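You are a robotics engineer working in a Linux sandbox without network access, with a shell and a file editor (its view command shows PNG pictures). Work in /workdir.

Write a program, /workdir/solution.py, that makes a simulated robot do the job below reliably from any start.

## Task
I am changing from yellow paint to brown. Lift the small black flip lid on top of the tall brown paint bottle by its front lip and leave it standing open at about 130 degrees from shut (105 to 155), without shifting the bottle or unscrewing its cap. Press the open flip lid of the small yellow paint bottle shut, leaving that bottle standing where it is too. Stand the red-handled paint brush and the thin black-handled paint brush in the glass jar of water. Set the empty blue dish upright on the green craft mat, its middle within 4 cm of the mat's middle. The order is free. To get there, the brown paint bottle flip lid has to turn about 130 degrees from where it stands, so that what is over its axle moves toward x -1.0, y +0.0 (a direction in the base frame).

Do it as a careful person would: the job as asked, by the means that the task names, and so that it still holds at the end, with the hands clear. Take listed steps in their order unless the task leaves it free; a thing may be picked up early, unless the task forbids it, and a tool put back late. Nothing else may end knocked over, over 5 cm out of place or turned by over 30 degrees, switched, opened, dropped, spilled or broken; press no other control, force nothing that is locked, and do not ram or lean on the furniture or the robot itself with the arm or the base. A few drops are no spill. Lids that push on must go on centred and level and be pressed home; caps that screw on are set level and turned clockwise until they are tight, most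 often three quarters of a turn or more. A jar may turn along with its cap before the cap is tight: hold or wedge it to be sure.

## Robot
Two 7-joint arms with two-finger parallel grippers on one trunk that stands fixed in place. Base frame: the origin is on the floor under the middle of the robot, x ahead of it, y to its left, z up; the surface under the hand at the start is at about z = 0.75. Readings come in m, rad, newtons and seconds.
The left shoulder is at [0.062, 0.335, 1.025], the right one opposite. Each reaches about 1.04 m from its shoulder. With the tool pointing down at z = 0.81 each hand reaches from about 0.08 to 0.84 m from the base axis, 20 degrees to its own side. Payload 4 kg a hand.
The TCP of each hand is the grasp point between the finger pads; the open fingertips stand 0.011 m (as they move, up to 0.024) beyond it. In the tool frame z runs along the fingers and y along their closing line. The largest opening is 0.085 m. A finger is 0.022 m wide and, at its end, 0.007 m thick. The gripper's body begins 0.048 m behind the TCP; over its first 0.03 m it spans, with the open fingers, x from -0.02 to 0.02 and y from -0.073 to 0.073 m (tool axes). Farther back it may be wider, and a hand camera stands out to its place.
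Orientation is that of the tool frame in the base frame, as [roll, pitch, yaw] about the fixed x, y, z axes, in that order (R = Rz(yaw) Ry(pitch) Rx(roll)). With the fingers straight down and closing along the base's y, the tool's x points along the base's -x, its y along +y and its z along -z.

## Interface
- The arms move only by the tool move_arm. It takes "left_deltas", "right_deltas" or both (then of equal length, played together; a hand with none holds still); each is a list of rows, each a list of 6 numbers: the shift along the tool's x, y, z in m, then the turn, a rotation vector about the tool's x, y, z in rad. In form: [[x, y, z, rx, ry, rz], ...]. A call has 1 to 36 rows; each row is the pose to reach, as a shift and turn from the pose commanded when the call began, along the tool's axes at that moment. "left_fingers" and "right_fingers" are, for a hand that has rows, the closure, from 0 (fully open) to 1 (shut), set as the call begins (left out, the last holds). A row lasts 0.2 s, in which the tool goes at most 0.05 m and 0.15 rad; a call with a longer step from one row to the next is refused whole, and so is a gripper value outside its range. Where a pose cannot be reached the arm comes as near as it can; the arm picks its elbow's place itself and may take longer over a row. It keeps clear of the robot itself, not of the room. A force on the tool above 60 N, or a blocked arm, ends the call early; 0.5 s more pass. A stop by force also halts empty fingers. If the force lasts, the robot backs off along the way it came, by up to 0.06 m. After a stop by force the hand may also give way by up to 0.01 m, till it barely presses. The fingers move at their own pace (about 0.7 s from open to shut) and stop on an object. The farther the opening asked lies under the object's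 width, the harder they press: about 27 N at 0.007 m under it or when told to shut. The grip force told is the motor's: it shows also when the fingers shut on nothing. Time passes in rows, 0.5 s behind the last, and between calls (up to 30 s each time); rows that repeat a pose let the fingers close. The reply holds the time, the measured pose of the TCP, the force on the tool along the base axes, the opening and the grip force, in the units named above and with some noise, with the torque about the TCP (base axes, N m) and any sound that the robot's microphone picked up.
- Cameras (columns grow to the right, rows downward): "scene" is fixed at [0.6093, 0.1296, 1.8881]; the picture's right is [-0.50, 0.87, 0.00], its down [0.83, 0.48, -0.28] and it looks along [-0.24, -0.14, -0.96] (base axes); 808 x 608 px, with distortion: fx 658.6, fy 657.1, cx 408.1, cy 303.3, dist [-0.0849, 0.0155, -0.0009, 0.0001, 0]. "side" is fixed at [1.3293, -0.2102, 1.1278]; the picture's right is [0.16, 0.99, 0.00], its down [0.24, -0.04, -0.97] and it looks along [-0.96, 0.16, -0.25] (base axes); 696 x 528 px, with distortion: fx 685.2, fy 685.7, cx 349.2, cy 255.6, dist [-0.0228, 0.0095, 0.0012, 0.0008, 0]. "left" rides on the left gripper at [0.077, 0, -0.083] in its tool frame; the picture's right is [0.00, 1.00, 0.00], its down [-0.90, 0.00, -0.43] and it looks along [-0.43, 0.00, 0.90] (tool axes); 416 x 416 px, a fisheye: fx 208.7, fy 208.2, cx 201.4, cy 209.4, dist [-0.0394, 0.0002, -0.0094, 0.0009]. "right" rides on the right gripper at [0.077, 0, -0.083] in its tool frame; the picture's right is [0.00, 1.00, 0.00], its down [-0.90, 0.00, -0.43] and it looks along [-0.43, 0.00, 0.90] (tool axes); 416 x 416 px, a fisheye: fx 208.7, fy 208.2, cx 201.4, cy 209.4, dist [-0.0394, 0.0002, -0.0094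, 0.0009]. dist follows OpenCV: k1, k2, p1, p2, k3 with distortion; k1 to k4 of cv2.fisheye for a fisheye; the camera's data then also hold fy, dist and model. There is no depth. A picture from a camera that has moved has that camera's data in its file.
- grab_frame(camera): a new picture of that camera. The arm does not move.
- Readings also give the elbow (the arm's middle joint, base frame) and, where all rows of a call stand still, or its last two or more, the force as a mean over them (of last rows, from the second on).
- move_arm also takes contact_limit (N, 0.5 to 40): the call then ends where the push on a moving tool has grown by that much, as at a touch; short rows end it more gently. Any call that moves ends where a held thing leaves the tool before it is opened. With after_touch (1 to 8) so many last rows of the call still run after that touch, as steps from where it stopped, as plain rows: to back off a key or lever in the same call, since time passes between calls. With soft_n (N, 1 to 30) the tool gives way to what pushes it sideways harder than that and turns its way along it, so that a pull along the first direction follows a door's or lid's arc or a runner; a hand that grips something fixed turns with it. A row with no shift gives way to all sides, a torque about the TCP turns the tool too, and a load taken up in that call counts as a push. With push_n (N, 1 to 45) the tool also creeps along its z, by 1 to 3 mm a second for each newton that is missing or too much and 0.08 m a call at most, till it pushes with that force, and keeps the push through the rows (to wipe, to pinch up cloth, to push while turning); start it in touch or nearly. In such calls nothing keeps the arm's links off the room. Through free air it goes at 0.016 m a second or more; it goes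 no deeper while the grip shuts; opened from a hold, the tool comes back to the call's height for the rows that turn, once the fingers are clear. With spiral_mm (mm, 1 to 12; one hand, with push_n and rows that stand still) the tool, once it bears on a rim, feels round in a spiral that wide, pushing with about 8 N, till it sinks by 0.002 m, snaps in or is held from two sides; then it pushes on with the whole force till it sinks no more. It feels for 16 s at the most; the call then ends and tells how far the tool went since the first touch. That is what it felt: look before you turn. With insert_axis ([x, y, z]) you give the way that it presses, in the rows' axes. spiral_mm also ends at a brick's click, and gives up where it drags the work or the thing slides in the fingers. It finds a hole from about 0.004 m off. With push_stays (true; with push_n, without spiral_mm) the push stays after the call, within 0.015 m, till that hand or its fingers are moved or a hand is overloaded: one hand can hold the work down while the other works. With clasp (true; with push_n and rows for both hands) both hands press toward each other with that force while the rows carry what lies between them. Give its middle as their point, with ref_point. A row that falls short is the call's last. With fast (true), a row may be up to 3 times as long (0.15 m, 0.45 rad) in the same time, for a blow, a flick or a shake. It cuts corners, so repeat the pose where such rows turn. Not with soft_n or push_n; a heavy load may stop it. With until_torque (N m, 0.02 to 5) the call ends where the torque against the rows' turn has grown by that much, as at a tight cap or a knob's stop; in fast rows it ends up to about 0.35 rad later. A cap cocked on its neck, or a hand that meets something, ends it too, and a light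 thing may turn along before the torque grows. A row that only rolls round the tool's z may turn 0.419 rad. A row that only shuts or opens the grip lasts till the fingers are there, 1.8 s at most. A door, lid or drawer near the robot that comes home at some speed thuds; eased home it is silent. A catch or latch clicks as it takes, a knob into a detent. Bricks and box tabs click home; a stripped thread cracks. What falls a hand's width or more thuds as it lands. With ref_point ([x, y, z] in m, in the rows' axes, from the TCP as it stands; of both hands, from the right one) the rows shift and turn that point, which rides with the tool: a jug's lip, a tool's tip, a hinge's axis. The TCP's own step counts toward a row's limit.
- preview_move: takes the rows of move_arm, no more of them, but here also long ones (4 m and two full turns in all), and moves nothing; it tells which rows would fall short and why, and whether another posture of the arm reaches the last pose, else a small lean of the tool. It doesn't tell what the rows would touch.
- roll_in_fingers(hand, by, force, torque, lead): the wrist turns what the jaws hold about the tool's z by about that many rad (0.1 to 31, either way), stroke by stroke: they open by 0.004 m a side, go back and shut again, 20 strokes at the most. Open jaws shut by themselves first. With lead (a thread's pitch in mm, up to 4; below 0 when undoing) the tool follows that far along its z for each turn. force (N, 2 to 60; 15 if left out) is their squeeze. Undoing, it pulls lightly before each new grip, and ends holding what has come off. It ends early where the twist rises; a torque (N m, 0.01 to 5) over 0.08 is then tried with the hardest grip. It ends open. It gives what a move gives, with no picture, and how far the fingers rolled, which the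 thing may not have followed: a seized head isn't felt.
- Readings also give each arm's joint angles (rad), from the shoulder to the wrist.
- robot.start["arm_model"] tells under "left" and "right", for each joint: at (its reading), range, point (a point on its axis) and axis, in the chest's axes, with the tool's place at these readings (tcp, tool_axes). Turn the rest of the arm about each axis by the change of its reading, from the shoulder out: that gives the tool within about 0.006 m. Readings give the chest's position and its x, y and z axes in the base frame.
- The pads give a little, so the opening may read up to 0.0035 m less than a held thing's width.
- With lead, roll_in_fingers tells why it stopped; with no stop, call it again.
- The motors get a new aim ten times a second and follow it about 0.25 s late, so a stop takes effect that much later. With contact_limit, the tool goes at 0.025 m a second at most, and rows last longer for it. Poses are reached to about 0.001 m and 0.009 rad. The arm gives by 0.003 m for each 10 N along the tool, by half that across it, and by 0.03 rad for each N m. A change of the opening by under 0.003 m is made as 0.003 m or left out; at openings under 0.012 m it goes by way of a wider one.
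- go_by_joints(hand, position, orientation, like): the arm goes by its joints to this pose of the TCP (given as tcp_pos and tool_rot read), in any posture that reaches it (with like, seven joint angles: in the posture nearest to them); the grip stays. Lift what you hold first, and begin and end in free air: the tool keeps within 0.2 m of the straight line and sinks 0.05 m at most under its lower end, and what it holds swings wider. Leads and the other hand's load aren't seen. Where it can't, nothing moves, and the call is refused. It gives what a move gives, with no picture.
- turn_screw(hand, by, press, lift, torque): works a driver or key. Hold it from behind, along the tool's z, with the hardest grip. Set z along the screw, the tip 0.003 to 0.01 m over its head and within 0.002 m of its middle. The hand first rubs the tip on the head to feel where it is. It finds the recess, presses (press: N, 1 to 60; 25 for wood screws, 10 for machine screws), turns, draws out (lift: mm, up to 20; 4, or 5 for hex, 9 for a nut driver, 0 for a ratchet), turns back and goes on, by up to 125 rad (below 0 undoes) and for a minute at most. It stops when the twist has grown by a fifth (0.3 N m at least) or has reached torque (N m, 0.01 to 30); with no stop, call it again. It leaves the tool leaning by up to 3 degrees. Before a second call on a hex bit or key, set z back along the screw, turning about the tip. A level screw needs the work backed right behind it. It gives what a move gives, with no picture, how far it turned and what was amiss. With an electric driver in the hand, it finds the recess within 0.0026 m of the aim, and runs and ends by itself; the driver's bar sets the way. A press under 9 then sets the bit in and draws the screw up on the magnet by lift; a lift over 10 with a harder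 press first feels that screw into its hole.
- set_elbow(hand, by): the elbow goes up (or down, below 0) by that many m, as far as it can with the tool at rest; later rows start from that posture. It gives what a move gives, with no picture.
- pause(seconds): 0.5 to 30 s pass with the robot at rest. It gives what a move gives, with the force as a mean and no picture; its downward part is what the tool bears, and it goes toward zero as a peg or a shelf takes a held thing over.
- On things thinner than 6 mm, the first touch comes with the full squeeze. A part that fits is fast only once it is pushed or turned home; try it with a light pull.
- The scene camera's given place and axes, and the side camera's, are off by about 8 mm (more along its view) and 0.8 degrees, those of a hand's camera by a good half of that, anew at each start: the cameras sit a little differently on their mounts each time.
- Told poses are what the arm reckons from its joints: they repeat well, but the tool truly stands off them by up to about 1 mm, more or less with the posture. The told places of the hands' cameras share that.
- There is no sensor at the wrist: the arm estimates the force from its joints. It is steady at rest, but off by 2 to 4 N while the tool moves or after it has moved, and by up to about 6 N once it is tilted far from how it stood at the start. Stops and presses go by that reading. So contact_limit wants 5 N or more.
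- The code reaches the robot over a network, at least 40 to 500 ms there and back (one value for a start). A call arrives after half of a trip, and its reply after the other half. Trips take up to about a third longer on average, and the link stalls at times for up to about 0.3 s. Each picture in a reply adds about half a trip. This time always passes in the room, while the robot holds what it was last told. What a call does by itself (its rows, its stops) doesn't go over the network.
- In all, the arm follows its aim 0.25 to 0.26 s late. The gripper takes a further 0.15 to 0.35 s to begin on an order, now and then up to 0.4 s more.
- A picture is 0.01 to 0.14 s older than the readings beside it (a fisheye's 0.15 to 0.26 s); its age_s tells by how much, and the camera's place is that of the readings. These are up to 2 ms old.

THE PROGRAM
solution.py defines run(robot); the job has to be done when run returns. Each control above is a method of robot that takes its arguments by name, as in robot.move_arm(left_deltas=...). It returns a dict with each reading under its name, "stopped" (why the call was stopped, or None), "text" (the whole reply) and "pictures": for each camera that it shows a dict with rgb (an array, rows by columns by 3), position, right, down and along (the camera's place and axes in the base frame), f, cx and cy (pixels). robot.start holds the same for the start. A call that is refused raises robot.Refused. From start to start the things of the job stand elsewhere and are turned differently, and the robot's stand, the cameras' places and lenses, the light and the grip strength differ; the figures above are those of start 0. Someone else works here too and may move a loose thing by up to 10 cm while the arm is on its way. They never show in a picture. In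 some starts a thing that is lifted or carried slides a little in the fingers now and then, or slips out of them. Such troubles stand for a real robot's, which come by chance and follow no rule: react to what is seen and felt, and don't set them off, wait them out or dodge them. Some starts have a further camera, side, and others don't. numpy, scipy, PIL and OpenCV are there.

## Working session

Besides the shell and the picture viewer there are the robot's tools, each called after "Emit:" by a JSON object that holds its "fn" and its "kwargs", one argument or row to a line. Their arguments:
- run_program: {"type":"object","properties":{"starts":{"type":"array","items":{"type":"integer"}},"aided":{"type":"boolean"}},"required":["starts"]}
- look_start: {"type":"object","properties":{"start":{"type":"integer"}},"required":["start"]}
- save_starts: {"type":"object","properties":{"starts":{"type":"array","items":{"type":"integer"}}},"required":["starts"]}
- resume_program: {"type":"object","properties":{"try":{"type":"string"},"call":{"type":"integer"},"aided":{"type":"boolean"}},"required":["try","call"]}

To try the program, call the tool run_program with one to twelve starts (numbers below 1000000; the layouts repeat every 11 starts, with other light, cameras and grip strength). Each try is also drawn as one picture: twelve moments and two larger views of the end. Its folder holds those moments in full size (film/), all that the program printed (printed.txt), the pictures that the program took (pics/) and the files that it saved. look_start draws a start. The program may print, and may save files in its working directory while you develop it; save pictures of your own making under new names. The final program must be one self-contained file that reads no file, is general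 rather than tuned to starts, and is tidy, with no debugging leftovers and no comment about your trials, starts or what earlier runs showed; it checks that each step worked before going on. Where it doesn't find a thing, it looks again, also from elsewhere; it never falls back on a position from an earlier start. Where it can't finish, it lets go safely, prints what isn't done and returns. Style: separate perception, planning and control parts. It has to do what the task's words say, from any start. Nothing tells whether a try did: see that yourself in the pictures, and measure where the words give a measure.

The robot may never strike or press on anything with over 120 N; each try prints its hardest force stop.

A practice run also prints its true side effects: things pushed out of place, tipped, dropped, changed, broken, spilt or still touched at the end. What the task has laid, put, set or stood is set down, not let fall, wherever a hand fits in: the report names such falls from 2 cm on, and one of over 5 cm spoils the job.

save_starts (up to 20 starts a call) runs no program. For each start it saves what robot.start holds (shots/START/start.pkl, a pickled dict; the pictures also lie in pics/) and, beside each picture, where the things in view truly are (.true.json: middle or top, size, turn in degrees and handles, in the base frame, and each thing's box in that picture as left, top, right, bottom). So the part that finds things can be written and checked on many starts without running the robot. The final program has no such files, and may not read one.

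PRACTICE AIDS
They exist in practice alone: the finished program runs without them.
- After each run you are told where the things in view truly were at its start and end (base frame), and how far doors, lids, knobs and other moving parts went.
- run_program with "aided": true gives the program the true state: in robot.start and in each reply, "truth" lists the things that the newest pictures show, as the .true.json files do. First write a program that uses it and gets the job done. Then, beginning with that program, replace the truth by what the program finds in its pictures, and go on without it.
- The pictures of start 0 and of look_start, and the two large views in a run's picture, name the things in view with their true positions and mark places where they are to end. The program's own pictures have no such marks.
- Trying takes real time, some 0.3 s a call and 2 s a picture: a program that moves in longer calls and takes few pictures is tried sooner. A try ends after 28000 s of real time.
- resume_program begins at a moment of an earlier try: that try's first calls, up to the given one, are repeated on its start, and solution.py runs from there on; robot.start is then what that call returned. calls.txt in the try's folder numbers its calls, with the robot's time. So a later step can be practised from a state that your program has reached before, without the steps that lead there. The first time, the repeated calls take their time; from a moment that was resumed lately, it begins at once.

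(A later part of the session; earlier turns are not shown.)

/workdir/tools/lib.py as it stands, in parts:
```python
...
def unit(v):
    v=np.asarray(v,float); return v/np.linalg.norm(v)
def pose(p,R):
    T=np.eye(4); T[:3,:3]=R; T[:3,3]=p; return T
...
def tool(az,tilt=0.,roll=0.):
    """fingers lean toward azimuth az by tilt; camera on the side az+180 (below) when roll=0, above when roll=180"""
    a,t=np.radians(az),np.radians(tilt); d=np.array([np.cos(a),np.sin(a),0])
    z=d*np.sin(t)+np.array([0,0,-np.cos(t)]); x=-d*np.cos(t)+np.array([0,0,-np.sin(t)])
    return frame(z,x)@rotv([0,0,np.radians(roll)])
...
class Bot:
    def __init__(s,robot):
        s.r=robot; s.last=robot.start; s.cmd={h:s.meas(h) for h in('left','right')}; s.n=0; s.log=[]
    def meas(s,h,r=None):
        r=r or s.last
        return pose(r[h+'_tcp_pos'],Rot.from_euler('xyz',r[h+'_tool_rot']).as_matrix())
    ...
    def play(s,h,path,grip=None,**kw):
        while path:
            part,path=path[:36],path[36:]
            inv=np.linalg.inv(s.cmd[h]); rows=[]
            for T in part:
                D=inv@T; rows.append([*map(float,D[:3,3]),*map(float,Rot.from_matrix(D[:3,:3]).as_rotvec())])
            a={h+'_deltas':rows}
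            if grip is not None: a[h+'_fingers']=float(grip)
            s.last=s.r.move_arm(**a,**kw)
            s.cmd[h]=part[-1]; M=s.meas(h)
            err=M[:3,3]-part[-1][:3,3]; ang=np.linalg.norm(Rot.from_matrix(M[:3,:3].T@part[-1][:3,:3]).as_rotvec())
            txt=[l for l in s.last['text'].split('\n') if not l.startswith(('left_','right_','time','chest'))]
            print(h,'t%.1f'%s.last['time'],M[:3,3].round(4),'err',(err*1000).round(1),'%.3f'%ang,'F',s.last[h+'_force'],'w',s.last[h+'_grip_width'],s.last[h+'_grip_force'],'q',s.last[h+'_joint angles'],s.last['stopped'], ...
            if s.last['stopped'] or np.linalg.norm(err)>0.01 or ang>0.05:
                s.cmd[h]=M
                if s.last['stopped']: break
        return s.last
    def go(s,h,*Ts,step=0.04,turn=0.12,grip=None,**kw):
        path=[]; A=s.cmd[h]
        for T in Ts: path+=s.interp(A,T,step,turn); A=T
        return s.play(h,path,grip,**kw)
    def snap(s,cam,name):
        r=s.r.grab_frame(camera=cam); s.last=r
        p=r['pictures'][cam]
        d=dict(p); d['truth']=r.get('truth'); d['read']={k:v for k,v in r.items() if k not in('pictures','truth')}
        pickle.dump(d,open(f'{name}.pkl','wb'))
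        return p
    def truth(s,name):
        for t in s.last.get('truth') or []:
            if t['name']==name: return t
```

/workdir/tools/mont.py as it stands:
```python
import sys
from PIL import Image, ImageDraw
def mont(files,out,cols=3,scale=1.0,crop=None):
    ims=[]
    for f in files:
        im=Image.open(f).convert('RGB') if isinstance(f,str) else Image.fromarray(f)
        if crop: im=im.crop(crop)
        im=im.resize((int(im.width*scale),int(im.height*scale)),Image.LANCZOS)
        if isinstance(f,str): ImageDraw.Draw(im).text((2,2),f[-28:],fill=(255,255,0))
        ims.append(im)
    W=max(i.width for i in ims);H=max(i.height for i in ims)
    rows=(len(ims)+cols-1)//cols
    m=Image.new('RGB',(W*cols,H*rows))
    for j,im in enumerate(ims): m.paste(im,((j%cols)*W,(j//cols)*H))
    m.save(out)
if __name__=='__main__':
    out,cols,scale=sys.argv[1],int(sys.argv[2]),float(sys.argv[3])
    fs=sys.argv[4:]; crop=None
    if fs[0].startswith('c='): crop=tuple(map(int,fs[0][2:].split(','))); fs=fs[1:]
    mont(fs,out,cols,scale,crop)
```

View /workdir/view/m.png

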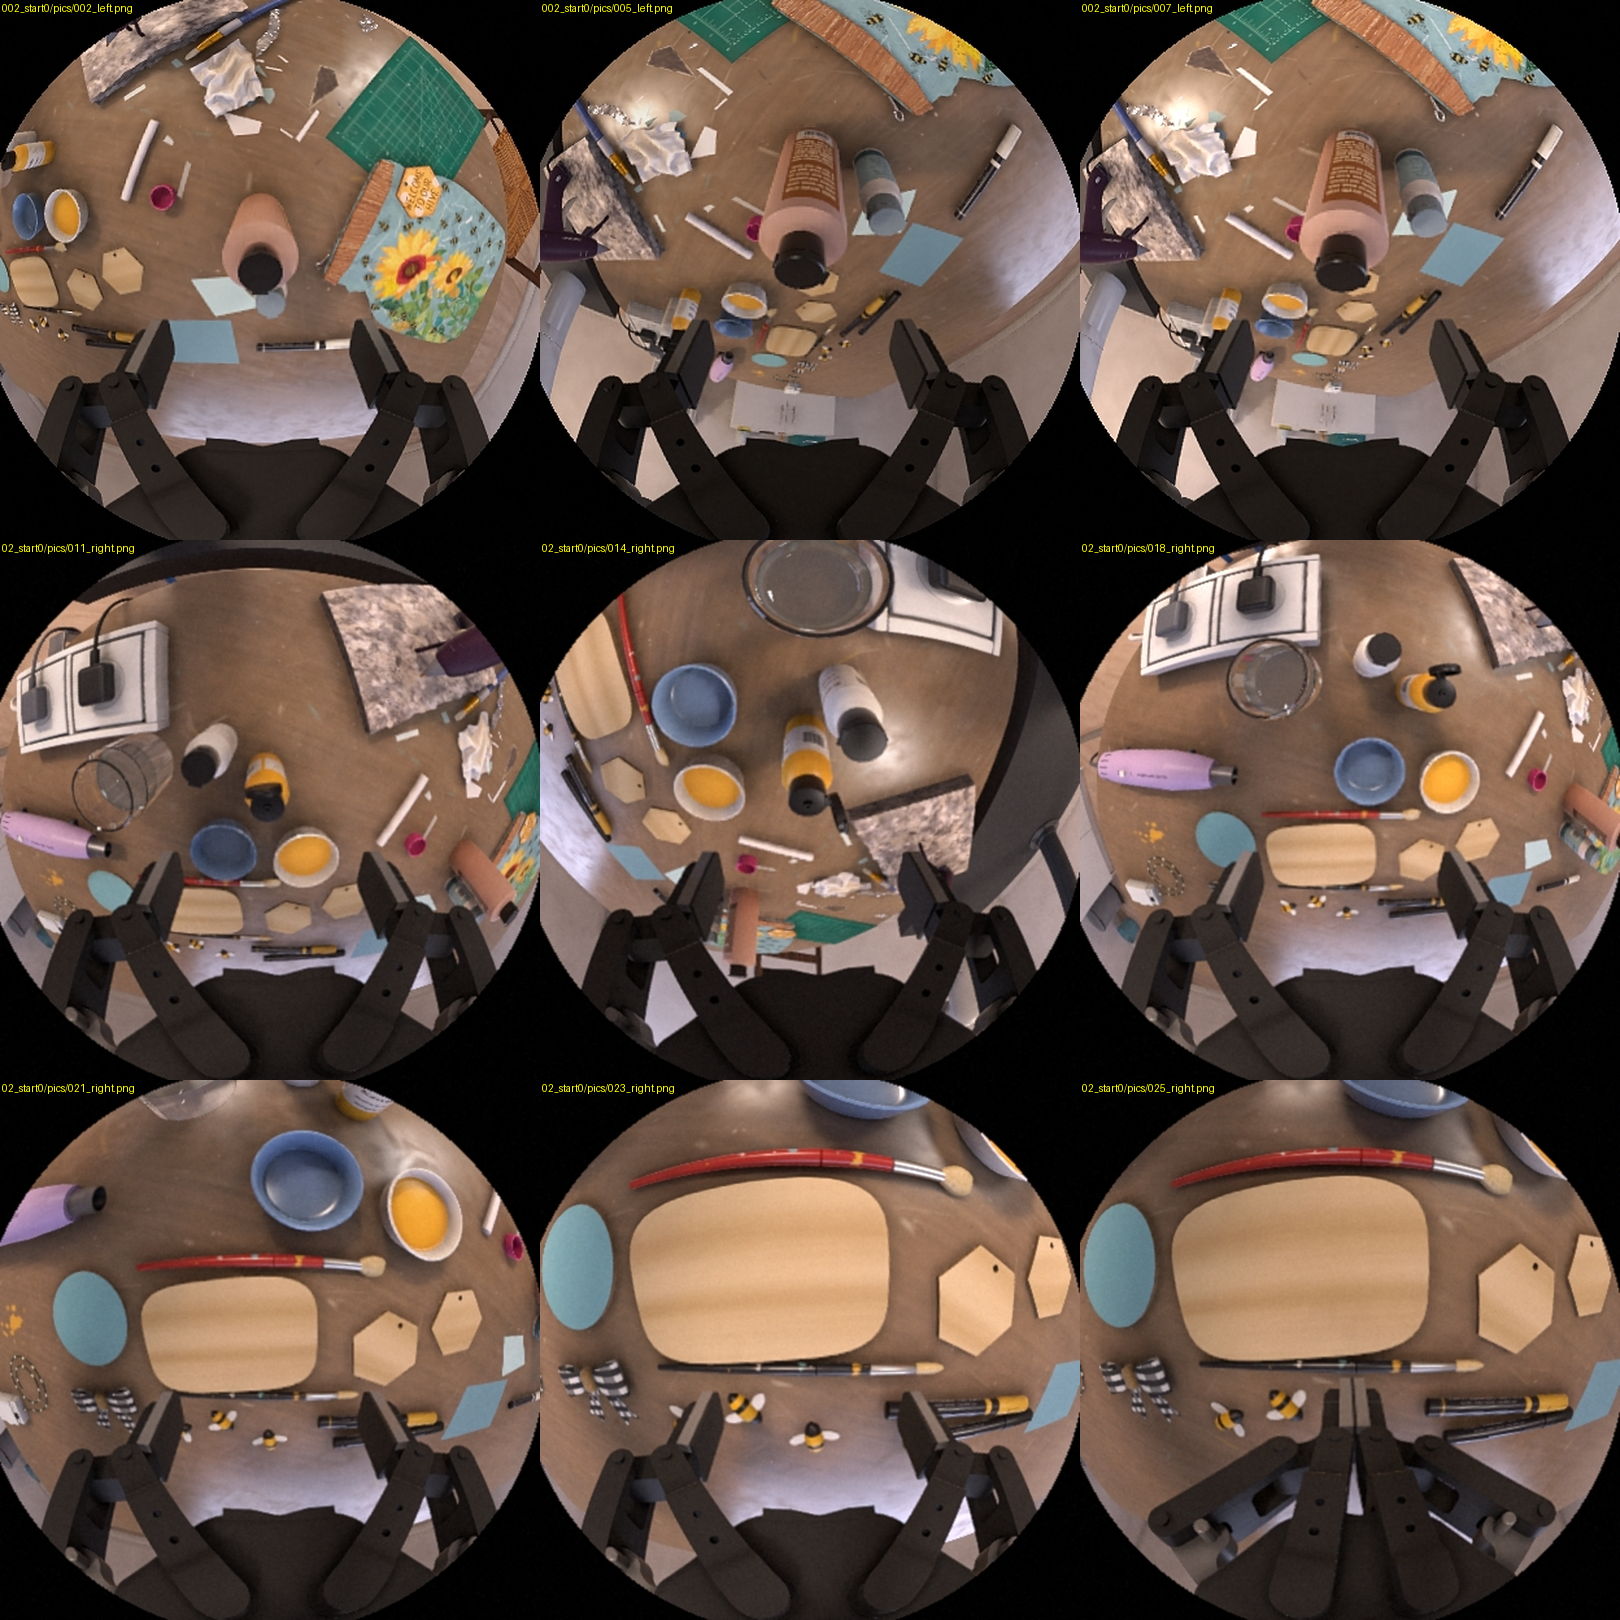

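View /workdir/view/m2.png

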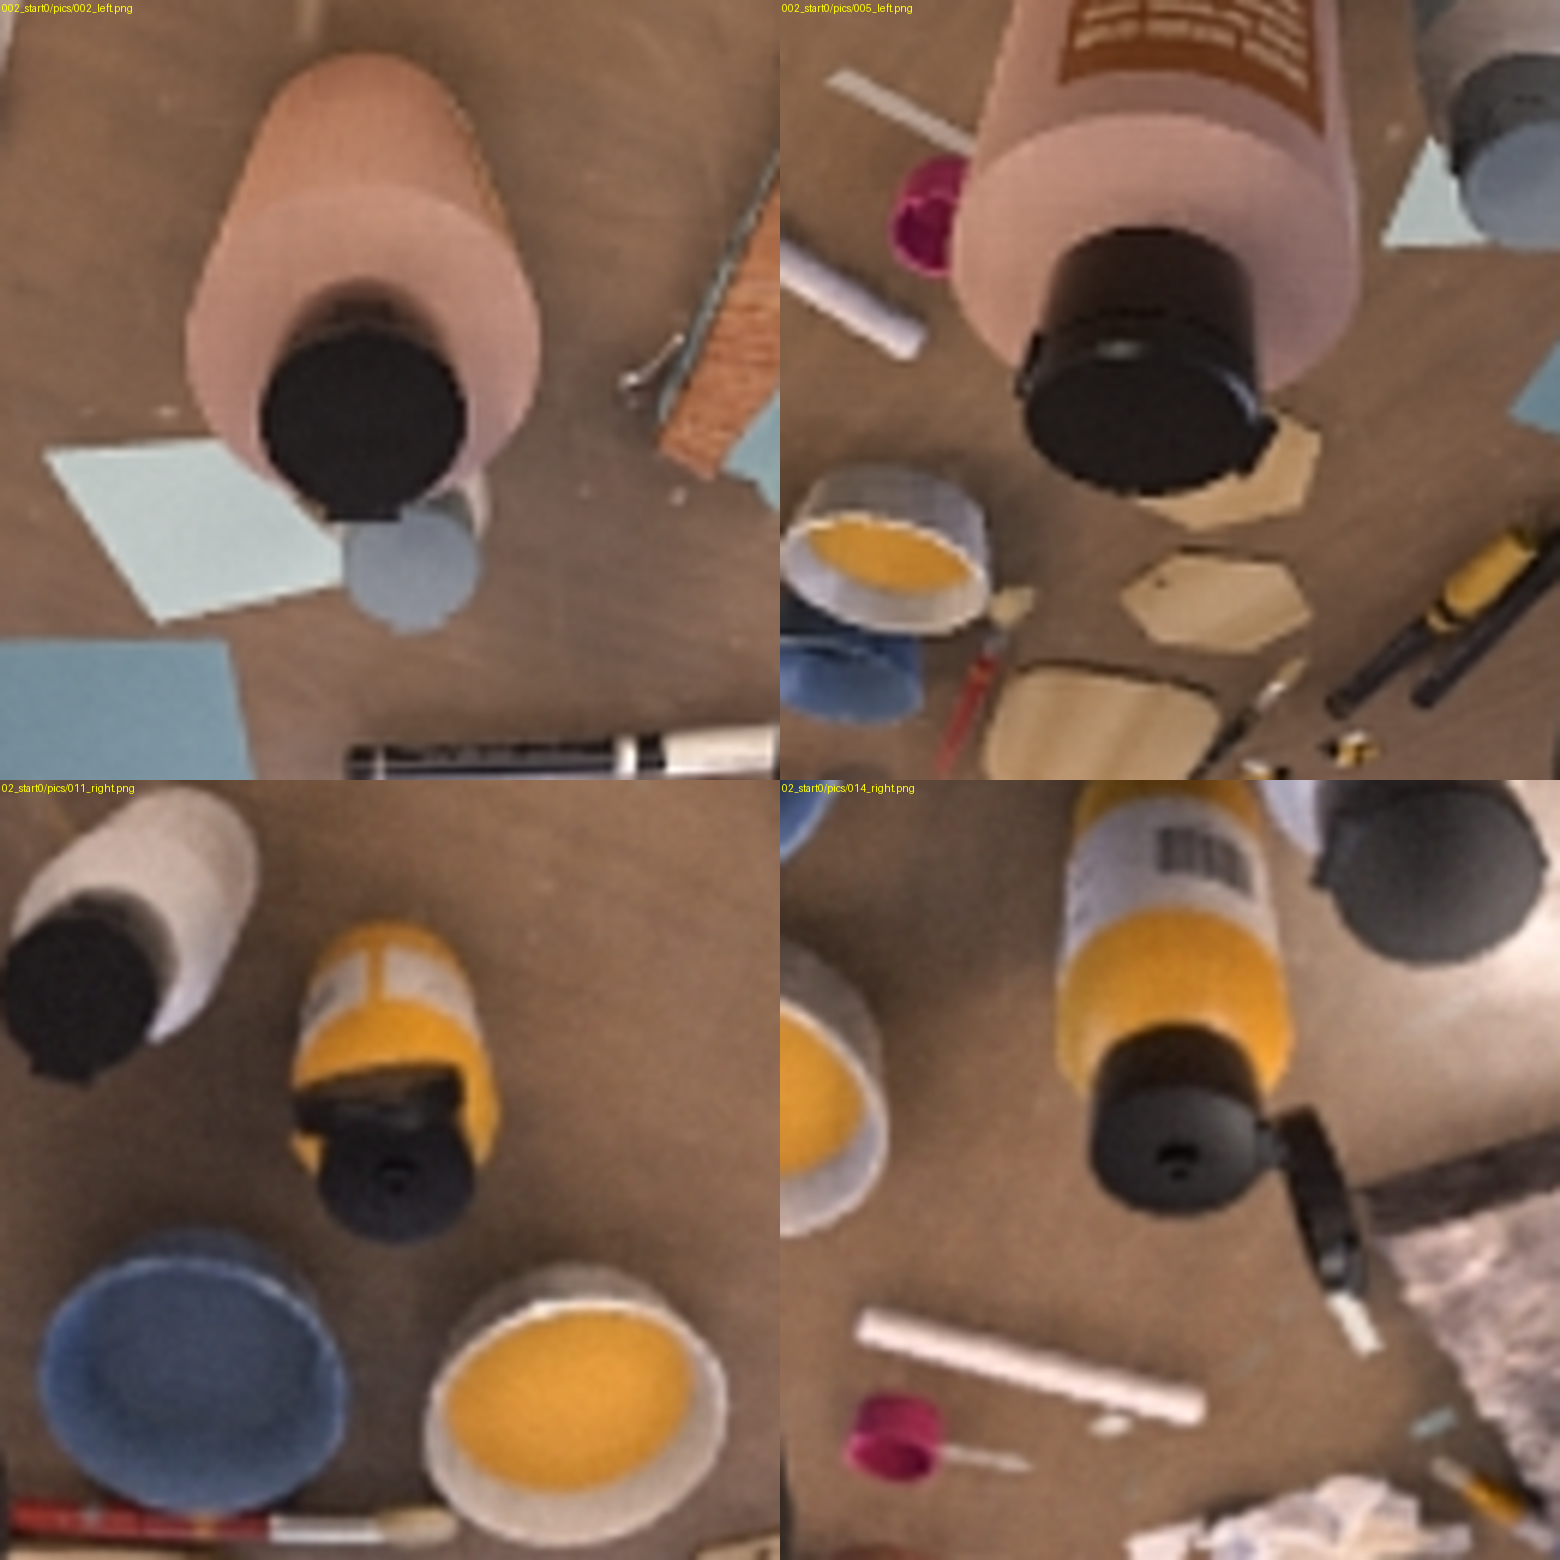

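```bash
cd /workdir; cat > tools/kin.py <<'E'
def skew(v): return np.array([[0,-v[2],v[1]],[v[2],0,-v[0]],[-v[1],v[0],0.]])
def rotlog(R): return cv2.Rodrigues(R)[0].ravel()
class Kin:
    def __init__(s,start,h):
        m=start['arm_model'][h]; C=np.array(start['chest axes'],float).T; c=np.array(start['chest position'])
        s.at=np.array(m['at']); s.lo,s.hi=np.array(m['range']).T
        s.pt=np.array(m['point'])@C.T+c; s.ax=np.array([unit(a) for a in np.array(m['axis'])@C.T])
        R=C@np.array(m['tool_axes']).T; u,_,vt=np.linalg.svd(R)
        s.T0=pose(C@m['tcp']+c,u@vt); s.K=np.array([skew(a) for a in s.ax]); s.K2=s.K@s.K
    def fk(s,q):
        d=q-s.at; Rs=np.eye(3)+np.sin(d)[:,None,None]*s.K+(1-np.cos(d))[:,None,None]*s.K2
        R=np.eye(3); t=np.zeros(3); P=np.empty((7,3)); A=np.empty((7,3))
        for i in range(7):
            P[i]=R@s.pt[i]+t; A[i]=R@s.ax[i]; R=R@Rs[i]; t=P[i]-R@s.pt[i]
        return pose(R@s.T0[:3,3]+t,R@s.T0[:3,:3]),P,A
    def ik(s,T,q,iters=60,null=0.):
        q=np.array(q,float)
        for it in range(iters):
            F,P,A=s.fk(q); e=np.r_[T[:3,3]-F[:3,3],0.3*rotlog(T[:3,:3]@F[:3,:3].T)]
            n=np.linalg.norm(e)
            if n<2e-4 and (null==0 or it>iters*0.7): return q,True
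            J=np.vstack([np.cross(A,F[:3,3]-P).T,0.3*A.T])
            Ji=J.T@np.linalg.inv(J@J.T+1e-4*np.eye(6)); dq=Ji@(e*min(1,0.1/max(n,1e-9)))
            if null and it<iters*0.7:
                g=np.zeros(7); g[:3]=np.cross(A[:3],P[3]-P[:3])[:,2]
                g+=-0.5*np.maximum(0,q-(s.hi-0.35))+0.5*np.maximum(0,(s.lo+0.35)-q)
                dq+=null*(g-Ji@(J@g))
            q=np.clip(q+dq,s.lo+0.02,s.hi-0.02)
        return q,False
    def solutions(s,T,seeds=None):
        out=[]
        az=np.arctan2(*(T[:3,3]-0.31*T[:3,2]-s.pt[1])[1::-1])
        for q3 in(-0.6,0.6):
          for q5 in (-1.5,0,1.5):
            for q6 in(-1,1):
              for q7 in(-2,0,2):
                q,ok=s.ik(T,[az*s.ax[0][2],0.7,q3,1.4,q5,q6,q7],null=1.0)
                if ok and not any(np.abs(q-o).max()<0.5 for o in out): out.append(q)
        return out
E
cat > /tmp/k.py <<'E'
exec(open('tools/lib.py').read()); exec(open('tools/kin.py').read())
np.set_printoptions(precision=2,suppress=True,linewidth=150)
st=pickle.load(open('shots/0/start.pkl','rb'))
K={h:Kin(st,h) for h in('left','right')}
print(K['right'].fk(np.array([-0.344, 1.431, -1.552, 1.075, 1.442, 1.616, 2.409]))[0][:3,3]*1000)
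print(K['left'].fk(np.array([-0.199, 1.693, -2.449, 1.623, 1.642, 1.997, 3.06]))[0][:3,3]*1000)
def show(h,p,*a):
    print(h,p,a)
    for q in K[h].solutions(pose(p,tool(*a))): print('   ',q,'elbow',K[h].fk(q)[1][3],'margin %.2f'%np.minimum(q-K[h].lo,K[h].hi-q).min())
for p in([0.55,0.05,0.895],[0.65,0.15,0.895]):
    for roll in (180,90,-90): show('left',p,-90,90,roll)
for p in([0.537,0.05,0.84],[0.637,0.15,0.84]):
    show('right',p,60,70,180); show('right',p,90,70,180);show('right',p,60,70,0)
E
python3 /tmp/k.py
```

```text
[ 681.83 -269.9   802.25]
[538.13 105.99 945.08]
left [0.55, 0.05, 0.895] (-90, 90, 180)
    [-0.72  1.83 -1.45  1.61 -3.01 -0.66 -1.4 ] elbow [0.36 0.61 0.92] margin 0.05
    [-0.04  1.16  0.03  1.64  1.61 -1.61 -0.34] elbow [0.45 0.35 1.19] margin 0.43
    [-0.18  1.18 -0.18  1.64 -1.41  1.45  2.79] elbow [0.44 0.4  1.19] margin 0.26
left [0.55, 0.05, 0.895] (-90, 90, 90)
    [-0.04  1.16  0.03  1.64  1.61 -1.62 -1.91] elbow [0.45 0.35 1.19] margin 0.43
    [-0.3   1.22 -0.38  1.63 -1.3   1.3   1.19] elbow [0.43 0.45 1.17] margin 0.75
    [-0.72  1.97 -1.63  1.61 -2.66 -0.71  3.03] elbow [0.35 0.6  0.87] margin 0.02
left [0.55, 0.05, 0.895] (-90, 90, -90)
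    [-0.06  1.16  0.    1.64 -1.51  1.6  -1.91] elbow [0.45 0.36 1.19] margin 0.45
    [-0.72  1.83 -1.45  1.61 -3.01 -0.66  0.17] elbow [0.36 0.61 0.92] margin 0.05
    [-0.05  1.16  0.02  1.64  1.62 -1.61  1.23] elbow [0.45 0.35 1.19] margin 0.43
    [-0.72  1.97 -1.63  1.61  0.48  0.71  3.03] elbow [0.35 0.6  0.87] margin 0.02
left [0.65, 0.15, 0.895] (-90, 90, 180)
    [-0.69  1.8  -1.51  1.13 -3.03 -1.11 -1.4 ] elbow [0.37 0.6  0.94] margin 0.02
    [-0.22  1.3   0.    1.16  1.74 -1.71 -0.67] elbow [0.45 0.42 1.14] margin 0.33
    [-0.25  1.3  -0.08  1.16 -1.34  1.66  2.46] elbow [0.45 0.44 1.14] margin 0.38
left [0.65, 0.15, 0.895] (-90, 90, 90)
    [-0.22  1.3   0.    1.16  1.74 -1.71 -2.24] elbow [0.45 0.42 1.14] margin 0.33
    [-0.3   1.31 -0.18  1.16 -1.27  1.6   0.87] elbow [0.45 0.46 1.13] margin 0.44
    [-0.69  1.8  -1.51  1.13 -3.03 -1.11 -2.97] elbow [0.37 0.6  0.94] margin 0.02
left [0.65, 0.15, 0.895] (-90, 90, -90)
    [-0.69  1.8  -1.51  1.13 -3.03 -1.11  0.17] elbow [0.37 0.6  0.94] margin 0.02
    [-0.22  1.3   0.    1.16  1.74 -1.71  0.9 ] elbow [0.45 0.42 1.14] margin 0.33
    [-0.22  1.3   0.    1.16 -1.4   1.71 -2.24] elbow [0.45 0.42 1.14] margin 0.33
right [0.537, 0.05, 0.84] (60, 70, 180)
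    [ 0.12  1.02 -0.34  2.14 -2.5   1.03 -2.91] elbow [ 0.42 -0.29  1.25] margin 0.15
    [ 0.38  0.98  0.03  2.14  0.69 -1.22 -0.03] elbow [ 0.39 -0.2   1.26] margin 0.39
    [ 0.61  1.    0.33  2.15 -2.46  1.38  2.91] elbow [ 0.35 -0.13  1.25] margin 0.15
right [0.537, 0.05, 0.84] (90, 70, 180)
    [-0.46  1.57 -1.28  1.68 -2.88 -0.34 -1.69] elbow [ 0.43 -0.53  1.03] margin 0.17
    [ 0.2   1.04  0.03  1.7   1.53 -1.2  -0.42] elbow [ 0.42 -0.26  1.24] margin 0.83
    [-0.03  1.09 -0.33  1.69 -1.43  0.93  2.71] elbow [ 0.43 -0.35  1.22] margin 0.35
    [-0.36  1.35 -0.96  1.68 -0.78  0.44  2.33] elbow [ 0.44 -0.48  1.12] margin 0.72
right [0.537, 0.05, 0.84] (60, 70, 0)
    [ 0.12  1.02 -0.34  2.13  0.65 -1.03 -2.91] elbow [ 0.42 -0.29  1.25] margin 0.15
    [ 0.61  1.    0.33  2.15  0.68 -1.38  2.9 ] elbow [ 0.36 -0.13  1.25] margin 0.15
    [ 0.38  0.98  0.02  2.15 -2.46  1.22 -0.03] elbow [ 0.39 -0.21  1.26] margin 0.39
right [0.637, 0.15, 0.84] (60, 70, 180)
    [ 0.15  1.15 -0.55  1.68 -2.53  0.63 -2.93] elbow [ 0.44 -0.28  1.2 ] margin 0.13
    [ 0.5   1.05  0.02  1.69  0.7  -0.9  -0.29] elbow [ 0.38 -0.16  1.23] margin 0.84
    [ 0.57  1.05  0.14  1.7  -2.45  0.96  2.77] elbow [ 0.37 -0.14  1.23] margin 0.28
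    [-0.14  1.54 -1.23  1.66  3.03  0.44 -1.63] elbow [ 0.47 -0.4   1.04] margin 0.02
right [0.637, 0.15, 0.84] (90, 70, 180)
    [-0.15  1.61 -1.33  1.16 -2.92 -0.54 -1.69] elbow [ 0.48 -0.4   1.01] margin 0.14
    [ 0.33  1.2   0.03  1.19  1.57 -1.12 -0.81] elbow [ 0.43 -0.21  1.18] margin 0.92
    [ 0.26  1.21 -0.11  1.19 -1.47  1.04  2.33] elbow [ 0.44 -0.23  1.17] margin 0.73
    [ 0.06  1.29 -0.57  1.17  2.1  -0.77 -0.93] elbow [ 0.46 -0.31  1.14] margin 0.91
right [0.637, 0.15, 0.84] (60, 70, 0)
    [ 0.15  1.15 -0.55  1.68  0.62 -0.63 -2.93] elbow [ 0.44 -0.28  1.2 ] margin 0.13
    [ 0.57  1.05  0.14  1.69  0.69 -0.96  2.77] elbow [ 0.37 -0.14  1.23] margin 0.29
    [ 0.5   1.05  0.02  1.69 -2.44  0.9  -0.29] elbow [ 0.38 -0.16  1.24] margin 0.61
    [-0.14  1.54 -1.23  1.66  3.03  0.44  1.52] elbow [ 0.47 -0.4   1.04] margin 0.02
```

```bash
cd /workdir; python3 - <<'E'
s=open('tools/lib.py').read()
s=s.replace("r=s.r.grab_frame(camera=cam); s.last=r\n","r=s.r.grab_frame(camera=cam); s.tr=r.get('truth')\n")
s=s.replace("d['read']={k:v for k,v in r.items() if k not in('pictures','truth')}","d['read']={k:v for k,v in s.last.items() if k not in('pictures','truth','arm_model')}")
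s=s.replace("for t in s.last.get('truth') or []:","for t in s.tr or []:")
s=s.replace("s.n=0; s.log=[]","s.tr=robot.start.get('truth')")
s=s.replace("inv=np.linalg.inv(s.cmd[h])","inv=np.linalg.inv(s.meas(h))")
s=s.replace("path=[]; A=s.cmd[h]","path=[]; A=s.meas(h)")
s=s.replace("if not l.startswith(('left_','right_','time','chest'))]","if not l.startswith(('left_','right_','time','chest')) and 'joints allow' not in l]")
s=s.replace("'q',s.last[h+'_joint angles'],s.last['stopped'],txt,list(s.last['pictures']))","s.last['stopped'] or '',txt or '')")
s+='''
    def jump(s,h,T,like):
        s.last=s.r.go_by_joints(hand=h,position=[float(v) for v in T[:3,3]],orientation=[float(v) for v in Rot.from_matrix(T[:3,:3]).as_euler('xyz')],like=[float(v) for v in like])
        print('jump',h,'t%.1f'%s.last['time'],s.last[h+'_tcp_pos'],s.last[h+'_joint angles'],s.last['stopped'])
    def state(s,cam,*names):
        s.tr=s.r.grab_frame(camera=cam).get('truth')
        print('   TRUE',[(n[:12],{k:v for k,v in (s.truth(n) or {}).items() if k in('centre','now','tilt','yaw')}) for n in names])
'''
open('tools/lib.py','w').write(s)
E
cat > /tmp/e2.py <<'E'
def run(robot):
    b=Bot(robot)
    c=np.array([0.537,0.101,0.])
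    b.jump('left',pose([0.537,0.25,1.05],tool(-90,90,180)),[-0.04,1.16,0.03,1.64,1.61,-1.61,-0.34])
    b.jump('right',pose([0.537,-0.1,1.05],tool(90,90,180)),[0.2,1.04,0.03,1.7,1.53,-1.2,-0.42])
    b.go('left',pose([0.537,0.16,0.83],tool(-90,90,180)));b.snap('left','a0');b.snap('side','s0');b.snap('scene','s1')
    b.go('left',pose([0.537,0.135,0.835],tool(-90,90,180)));b.snap('left','a1')
    b.go('left',pose([0.537,0.125,0.87],tool(-90,90,180)));b.snap('left','a2')
    b.go('left',pose([0.537,0.2,0.90],tool(-90,90,180)),pose([0.537,0.05,1.05],tool(-90,90,180)))
    b.go('right',pose([0.537,-0.05,1.0],tool(90,90,180)));b.snap('right','b0')
    b.go('right',pose([0.5,-0.05,1.1],tool(90,90,180)))
    b.go('left',pose([0.85,0.0,1.05],tool(-45,90,180)));b.snap('side','s2')
    b.go('left',pose([0.85,0.0,1.05],tool(-45,90,90)),grip=1);b.snap('side','s3')
E
cat tools/lib.py tools/kin.py /tmp/e2.py > solution.py
```

```text
(no output)
```

Emit:
{"fn": "run_program", "kwargs": {
  "starts": [0],
  "aided": true
}}

```text
start 0: the program ran to its end; ended at 36 s after 18 calls; force stops 0; side effects: none; picture: runs/003_start0/film.png
truly, at the start (base frame, m): brown paint bottle flip lid middle [0.537, 0.101, 0.9], turned to -0.0 degrees (shut 0.0, open 165.0); flat paint brush middle [0.564, -0.275, 0.754], turned -180.0 degrees; brush water jar middle [0.41, -0.329, 0.797], turned 6.0 degrees; round paint brush middle [0.679, -0.275, 0.754], turned -179.0 degrees; blue mixing dish middle [0.505, -0.245, 0.764], turned 90.0 degrees; green craft mat middle [0.403, 0.301, 0.751], turned 145.0 degrees; yellow paint bottle flip lid middle [0.403, -0.203, 0.855], turned to 100.0 degrees (shut 0.0, open 165.0); brown paint bottle cap middle [0.537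, 0.101, 0.889], turned 90.0 degrees; brown paint bottle middle [0.537, 0.101, 0.821], turned 90.0 degrees; decoupage glue bottle flip lid middle [0.596, 0.11, 0.842], turned to -0.0 degrees (shut 0.0, open 165.0); decoupage glue bottle cap middle [0.595, 0.11, 0.832], turned 98.0 degrees; white paint bottle flip lid middle [0.391, -0.245, 0.846], turned to -0.0 degrees (shut 0.0, open 165.0); loaded glue stick middle [0.237, 0.011, 0.881], slid to 0.0 (shut 0.0, open 0.055); white paint bottle cap middle [0.39, -0.245, 0.835], turned 75.0 degrees; yellow paint bottle cap middle [0.42, -0.2, 0.835], turned 100.0 degrees; decoupage glue bottle middle [0.595, 0.11, 0.793], turned 98.0 degrees
truly, at the end (base frame, m): brown paint bottle flip lid middle [0.537, 0.101, 0.9], turned to -0.0 degrees (shut 0.0, open 165.0); flat paint brush middle [0.564, -0.275, 0.754], turned -180.0 degrees; brush water jar middle [0.41, -0.329, 0.797], turned 6.0 degrees; round paint brush middle [0.679, -0.275, 0.754], turned -179.0 degrees; blue mixing dish middle [0.505, -0.245, 0.764], turned 90.0 degrees; green craft mat middle [0.403, 0.301, 0.751], turned 145.0 degrees; yellow paint bottle flip lid middle [0.403, -0.203, 0.855], turned to 100.0 degrees (shut 0.0, open 165.0); brown paint bottle cap middle [0.537, 0.101, 0.889], turned 90.0 degrees; yellow paint bottle cap middle [0.42, -0.2, 0.835], turned 100.0 degrees; decoupage glue bottle flip lid middle [0.596, 0.11, 0.842], turned to -0.0 degrees (shut 0.0, open 165.0); brown paint bottle middle [0.537, 0.101, 0.821], turned 90.0 degrees; decoupage glue bottle cap middle [0.595, 0.11, 0.832], turned 98.0 degrees; black marker cap middle [0.732, -0.082, 0.758], turned -177.0 degrees; blue test paper middle [0.721, 0.013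, 0.75], its own corners [[0.764, -0.042, 0.75], [0.76, 0.068, 0.75], [0.678, 0.06, 0.75], [0.682, -0.035, 0.75]], 100% lying open; gold marker cap middle [0.714, -0.102, 0.758], turned 177.0 degrees; white paint bottle flip lid middle [0.391, -0.245, 0.846], turned to -0.0 degrees (shut 0.0, open 165.0)
truly, parts that move: brown paint bottle flip lid turns from 0 (shut) to 165 (open) degrees: -0 at the start, -0 to -0 on the way, -0 at the end; yellow paint bottle flip lid turns from 0 (shut) to 165 (open) degrees: 100 at the start, 100 to 100 on the way, 100 at the end; decoupage glue bottle flip lid turns from 0 (shut) to 165 (open) degrees: -0 at the start, -0 to -0 on the way, -0 at the end; white paint bottle flip lid turns from 0 (shut) to 165 (open) degrees: -0 at the start, -0 to -0 on the way, -0 at the end; loaded glue stick slides from 0 (shut) to 55 (open) mm: 0 at the start, 0 to 0 on the way, 0 at the end
jump left t10.6 [0.537, 0.25, 1.0501] [-0.419, 0.888, 0.054, 1.553, 1.901, -1.887, -0.639] None
jump right t21.0 [0.5374, -0.1003, 1.0503] [-0.183, 0.824, -0.024, 1.724, 1.719, -1.649, -0.586] None
left t22.8 [0.537  0.1598 0.8295] err [ 0.  -0.2 -0.5] 0.004 F [-3.3, -1.2, -4.6] w 0.0851 0.0  
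left t24.1 [0.5369 0.1354 0.8358] err [-0.1  0.4  0.8] 0.008 F [-0.8, 0.7, -5.2] w 0.0851 0.0  
left t25.0 [0.5363 0.1246 0.8699] err [-0.7 -0.4 -0.1] 0.002 F [-1.6, 0.0, -4.9] w 0.0851 0.2  
left t27.6 [0.5368 0.049  1.0495] err [-0.2 -1.  -0.5] 0.002 F [-2.8, -0.4, -5.3] w 0.0851 0.1  
right t28.7 [ 0.536  -0.0496  0.9997] err [-1.   0.4 -0.3] 0.002 F [-0.2, 1.9, -0.7] w 0.0851 0.1  
right t30.1 [ 0.4997 -0.0504  1.1008] err [-0.3 -0.4  0.8] 0.002 F [-0.4, 0.9, -0.8] w 0.0851 0.1  
left t32.4 [8.4950e-01 6.0000e-04 1.0503e+00] err [-0.5  0.6  0.3] 0.005 F [-1.4, -1.0, -4.3] w 0.0851 0.0  
left t36.0 [8.5070e-01 7.0000e-04 1.0492e+00] err [ 0.7  0.7 -0.8] 0.007 F [-2.5, -1.3, -4.2] w 0.0 21.5
```

```bash
cd /workdir; P=runs/003_start0/pics; ls $P/*.png; python3 - <<'E'
import sys,pickle,numpy as np
sys.path.insert(0,'tools')
from mont import mont
L=lambda n:pickle.load(open(f'runs/003_start0/{n}.pkl','rb'))['rgb']
g=lambda a:((a/255.)**0.6*255).astype('uint8')
mont([g(L(n)) for n in('s0','s1','s2','s3')],'view/m.png',2,1.0)
mont([g(L(n)) for n in('a0','a1','a2','b0')],'view/m2.png',2,1.8)
E
```

```text
runs/003_start0/pics/000_left.png
runs/003_start0/pics/000_right.png
runs/003_start0/pics/000_scene.png
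runs/003_start0/pics/000_side.png
runs/003_start0/pics/006_left.png
runs/003_start0/pics/007_side.png
runs/003_start0/pics/008_scene.png
runs/003_start0/pics/010_left.png
runs/003_start0/pics/012_left.png
runs/003_start0/pics/016_right.png
runs/003_start0/pics/019_side.png
runs/003_start0/pics/022_side.png
```

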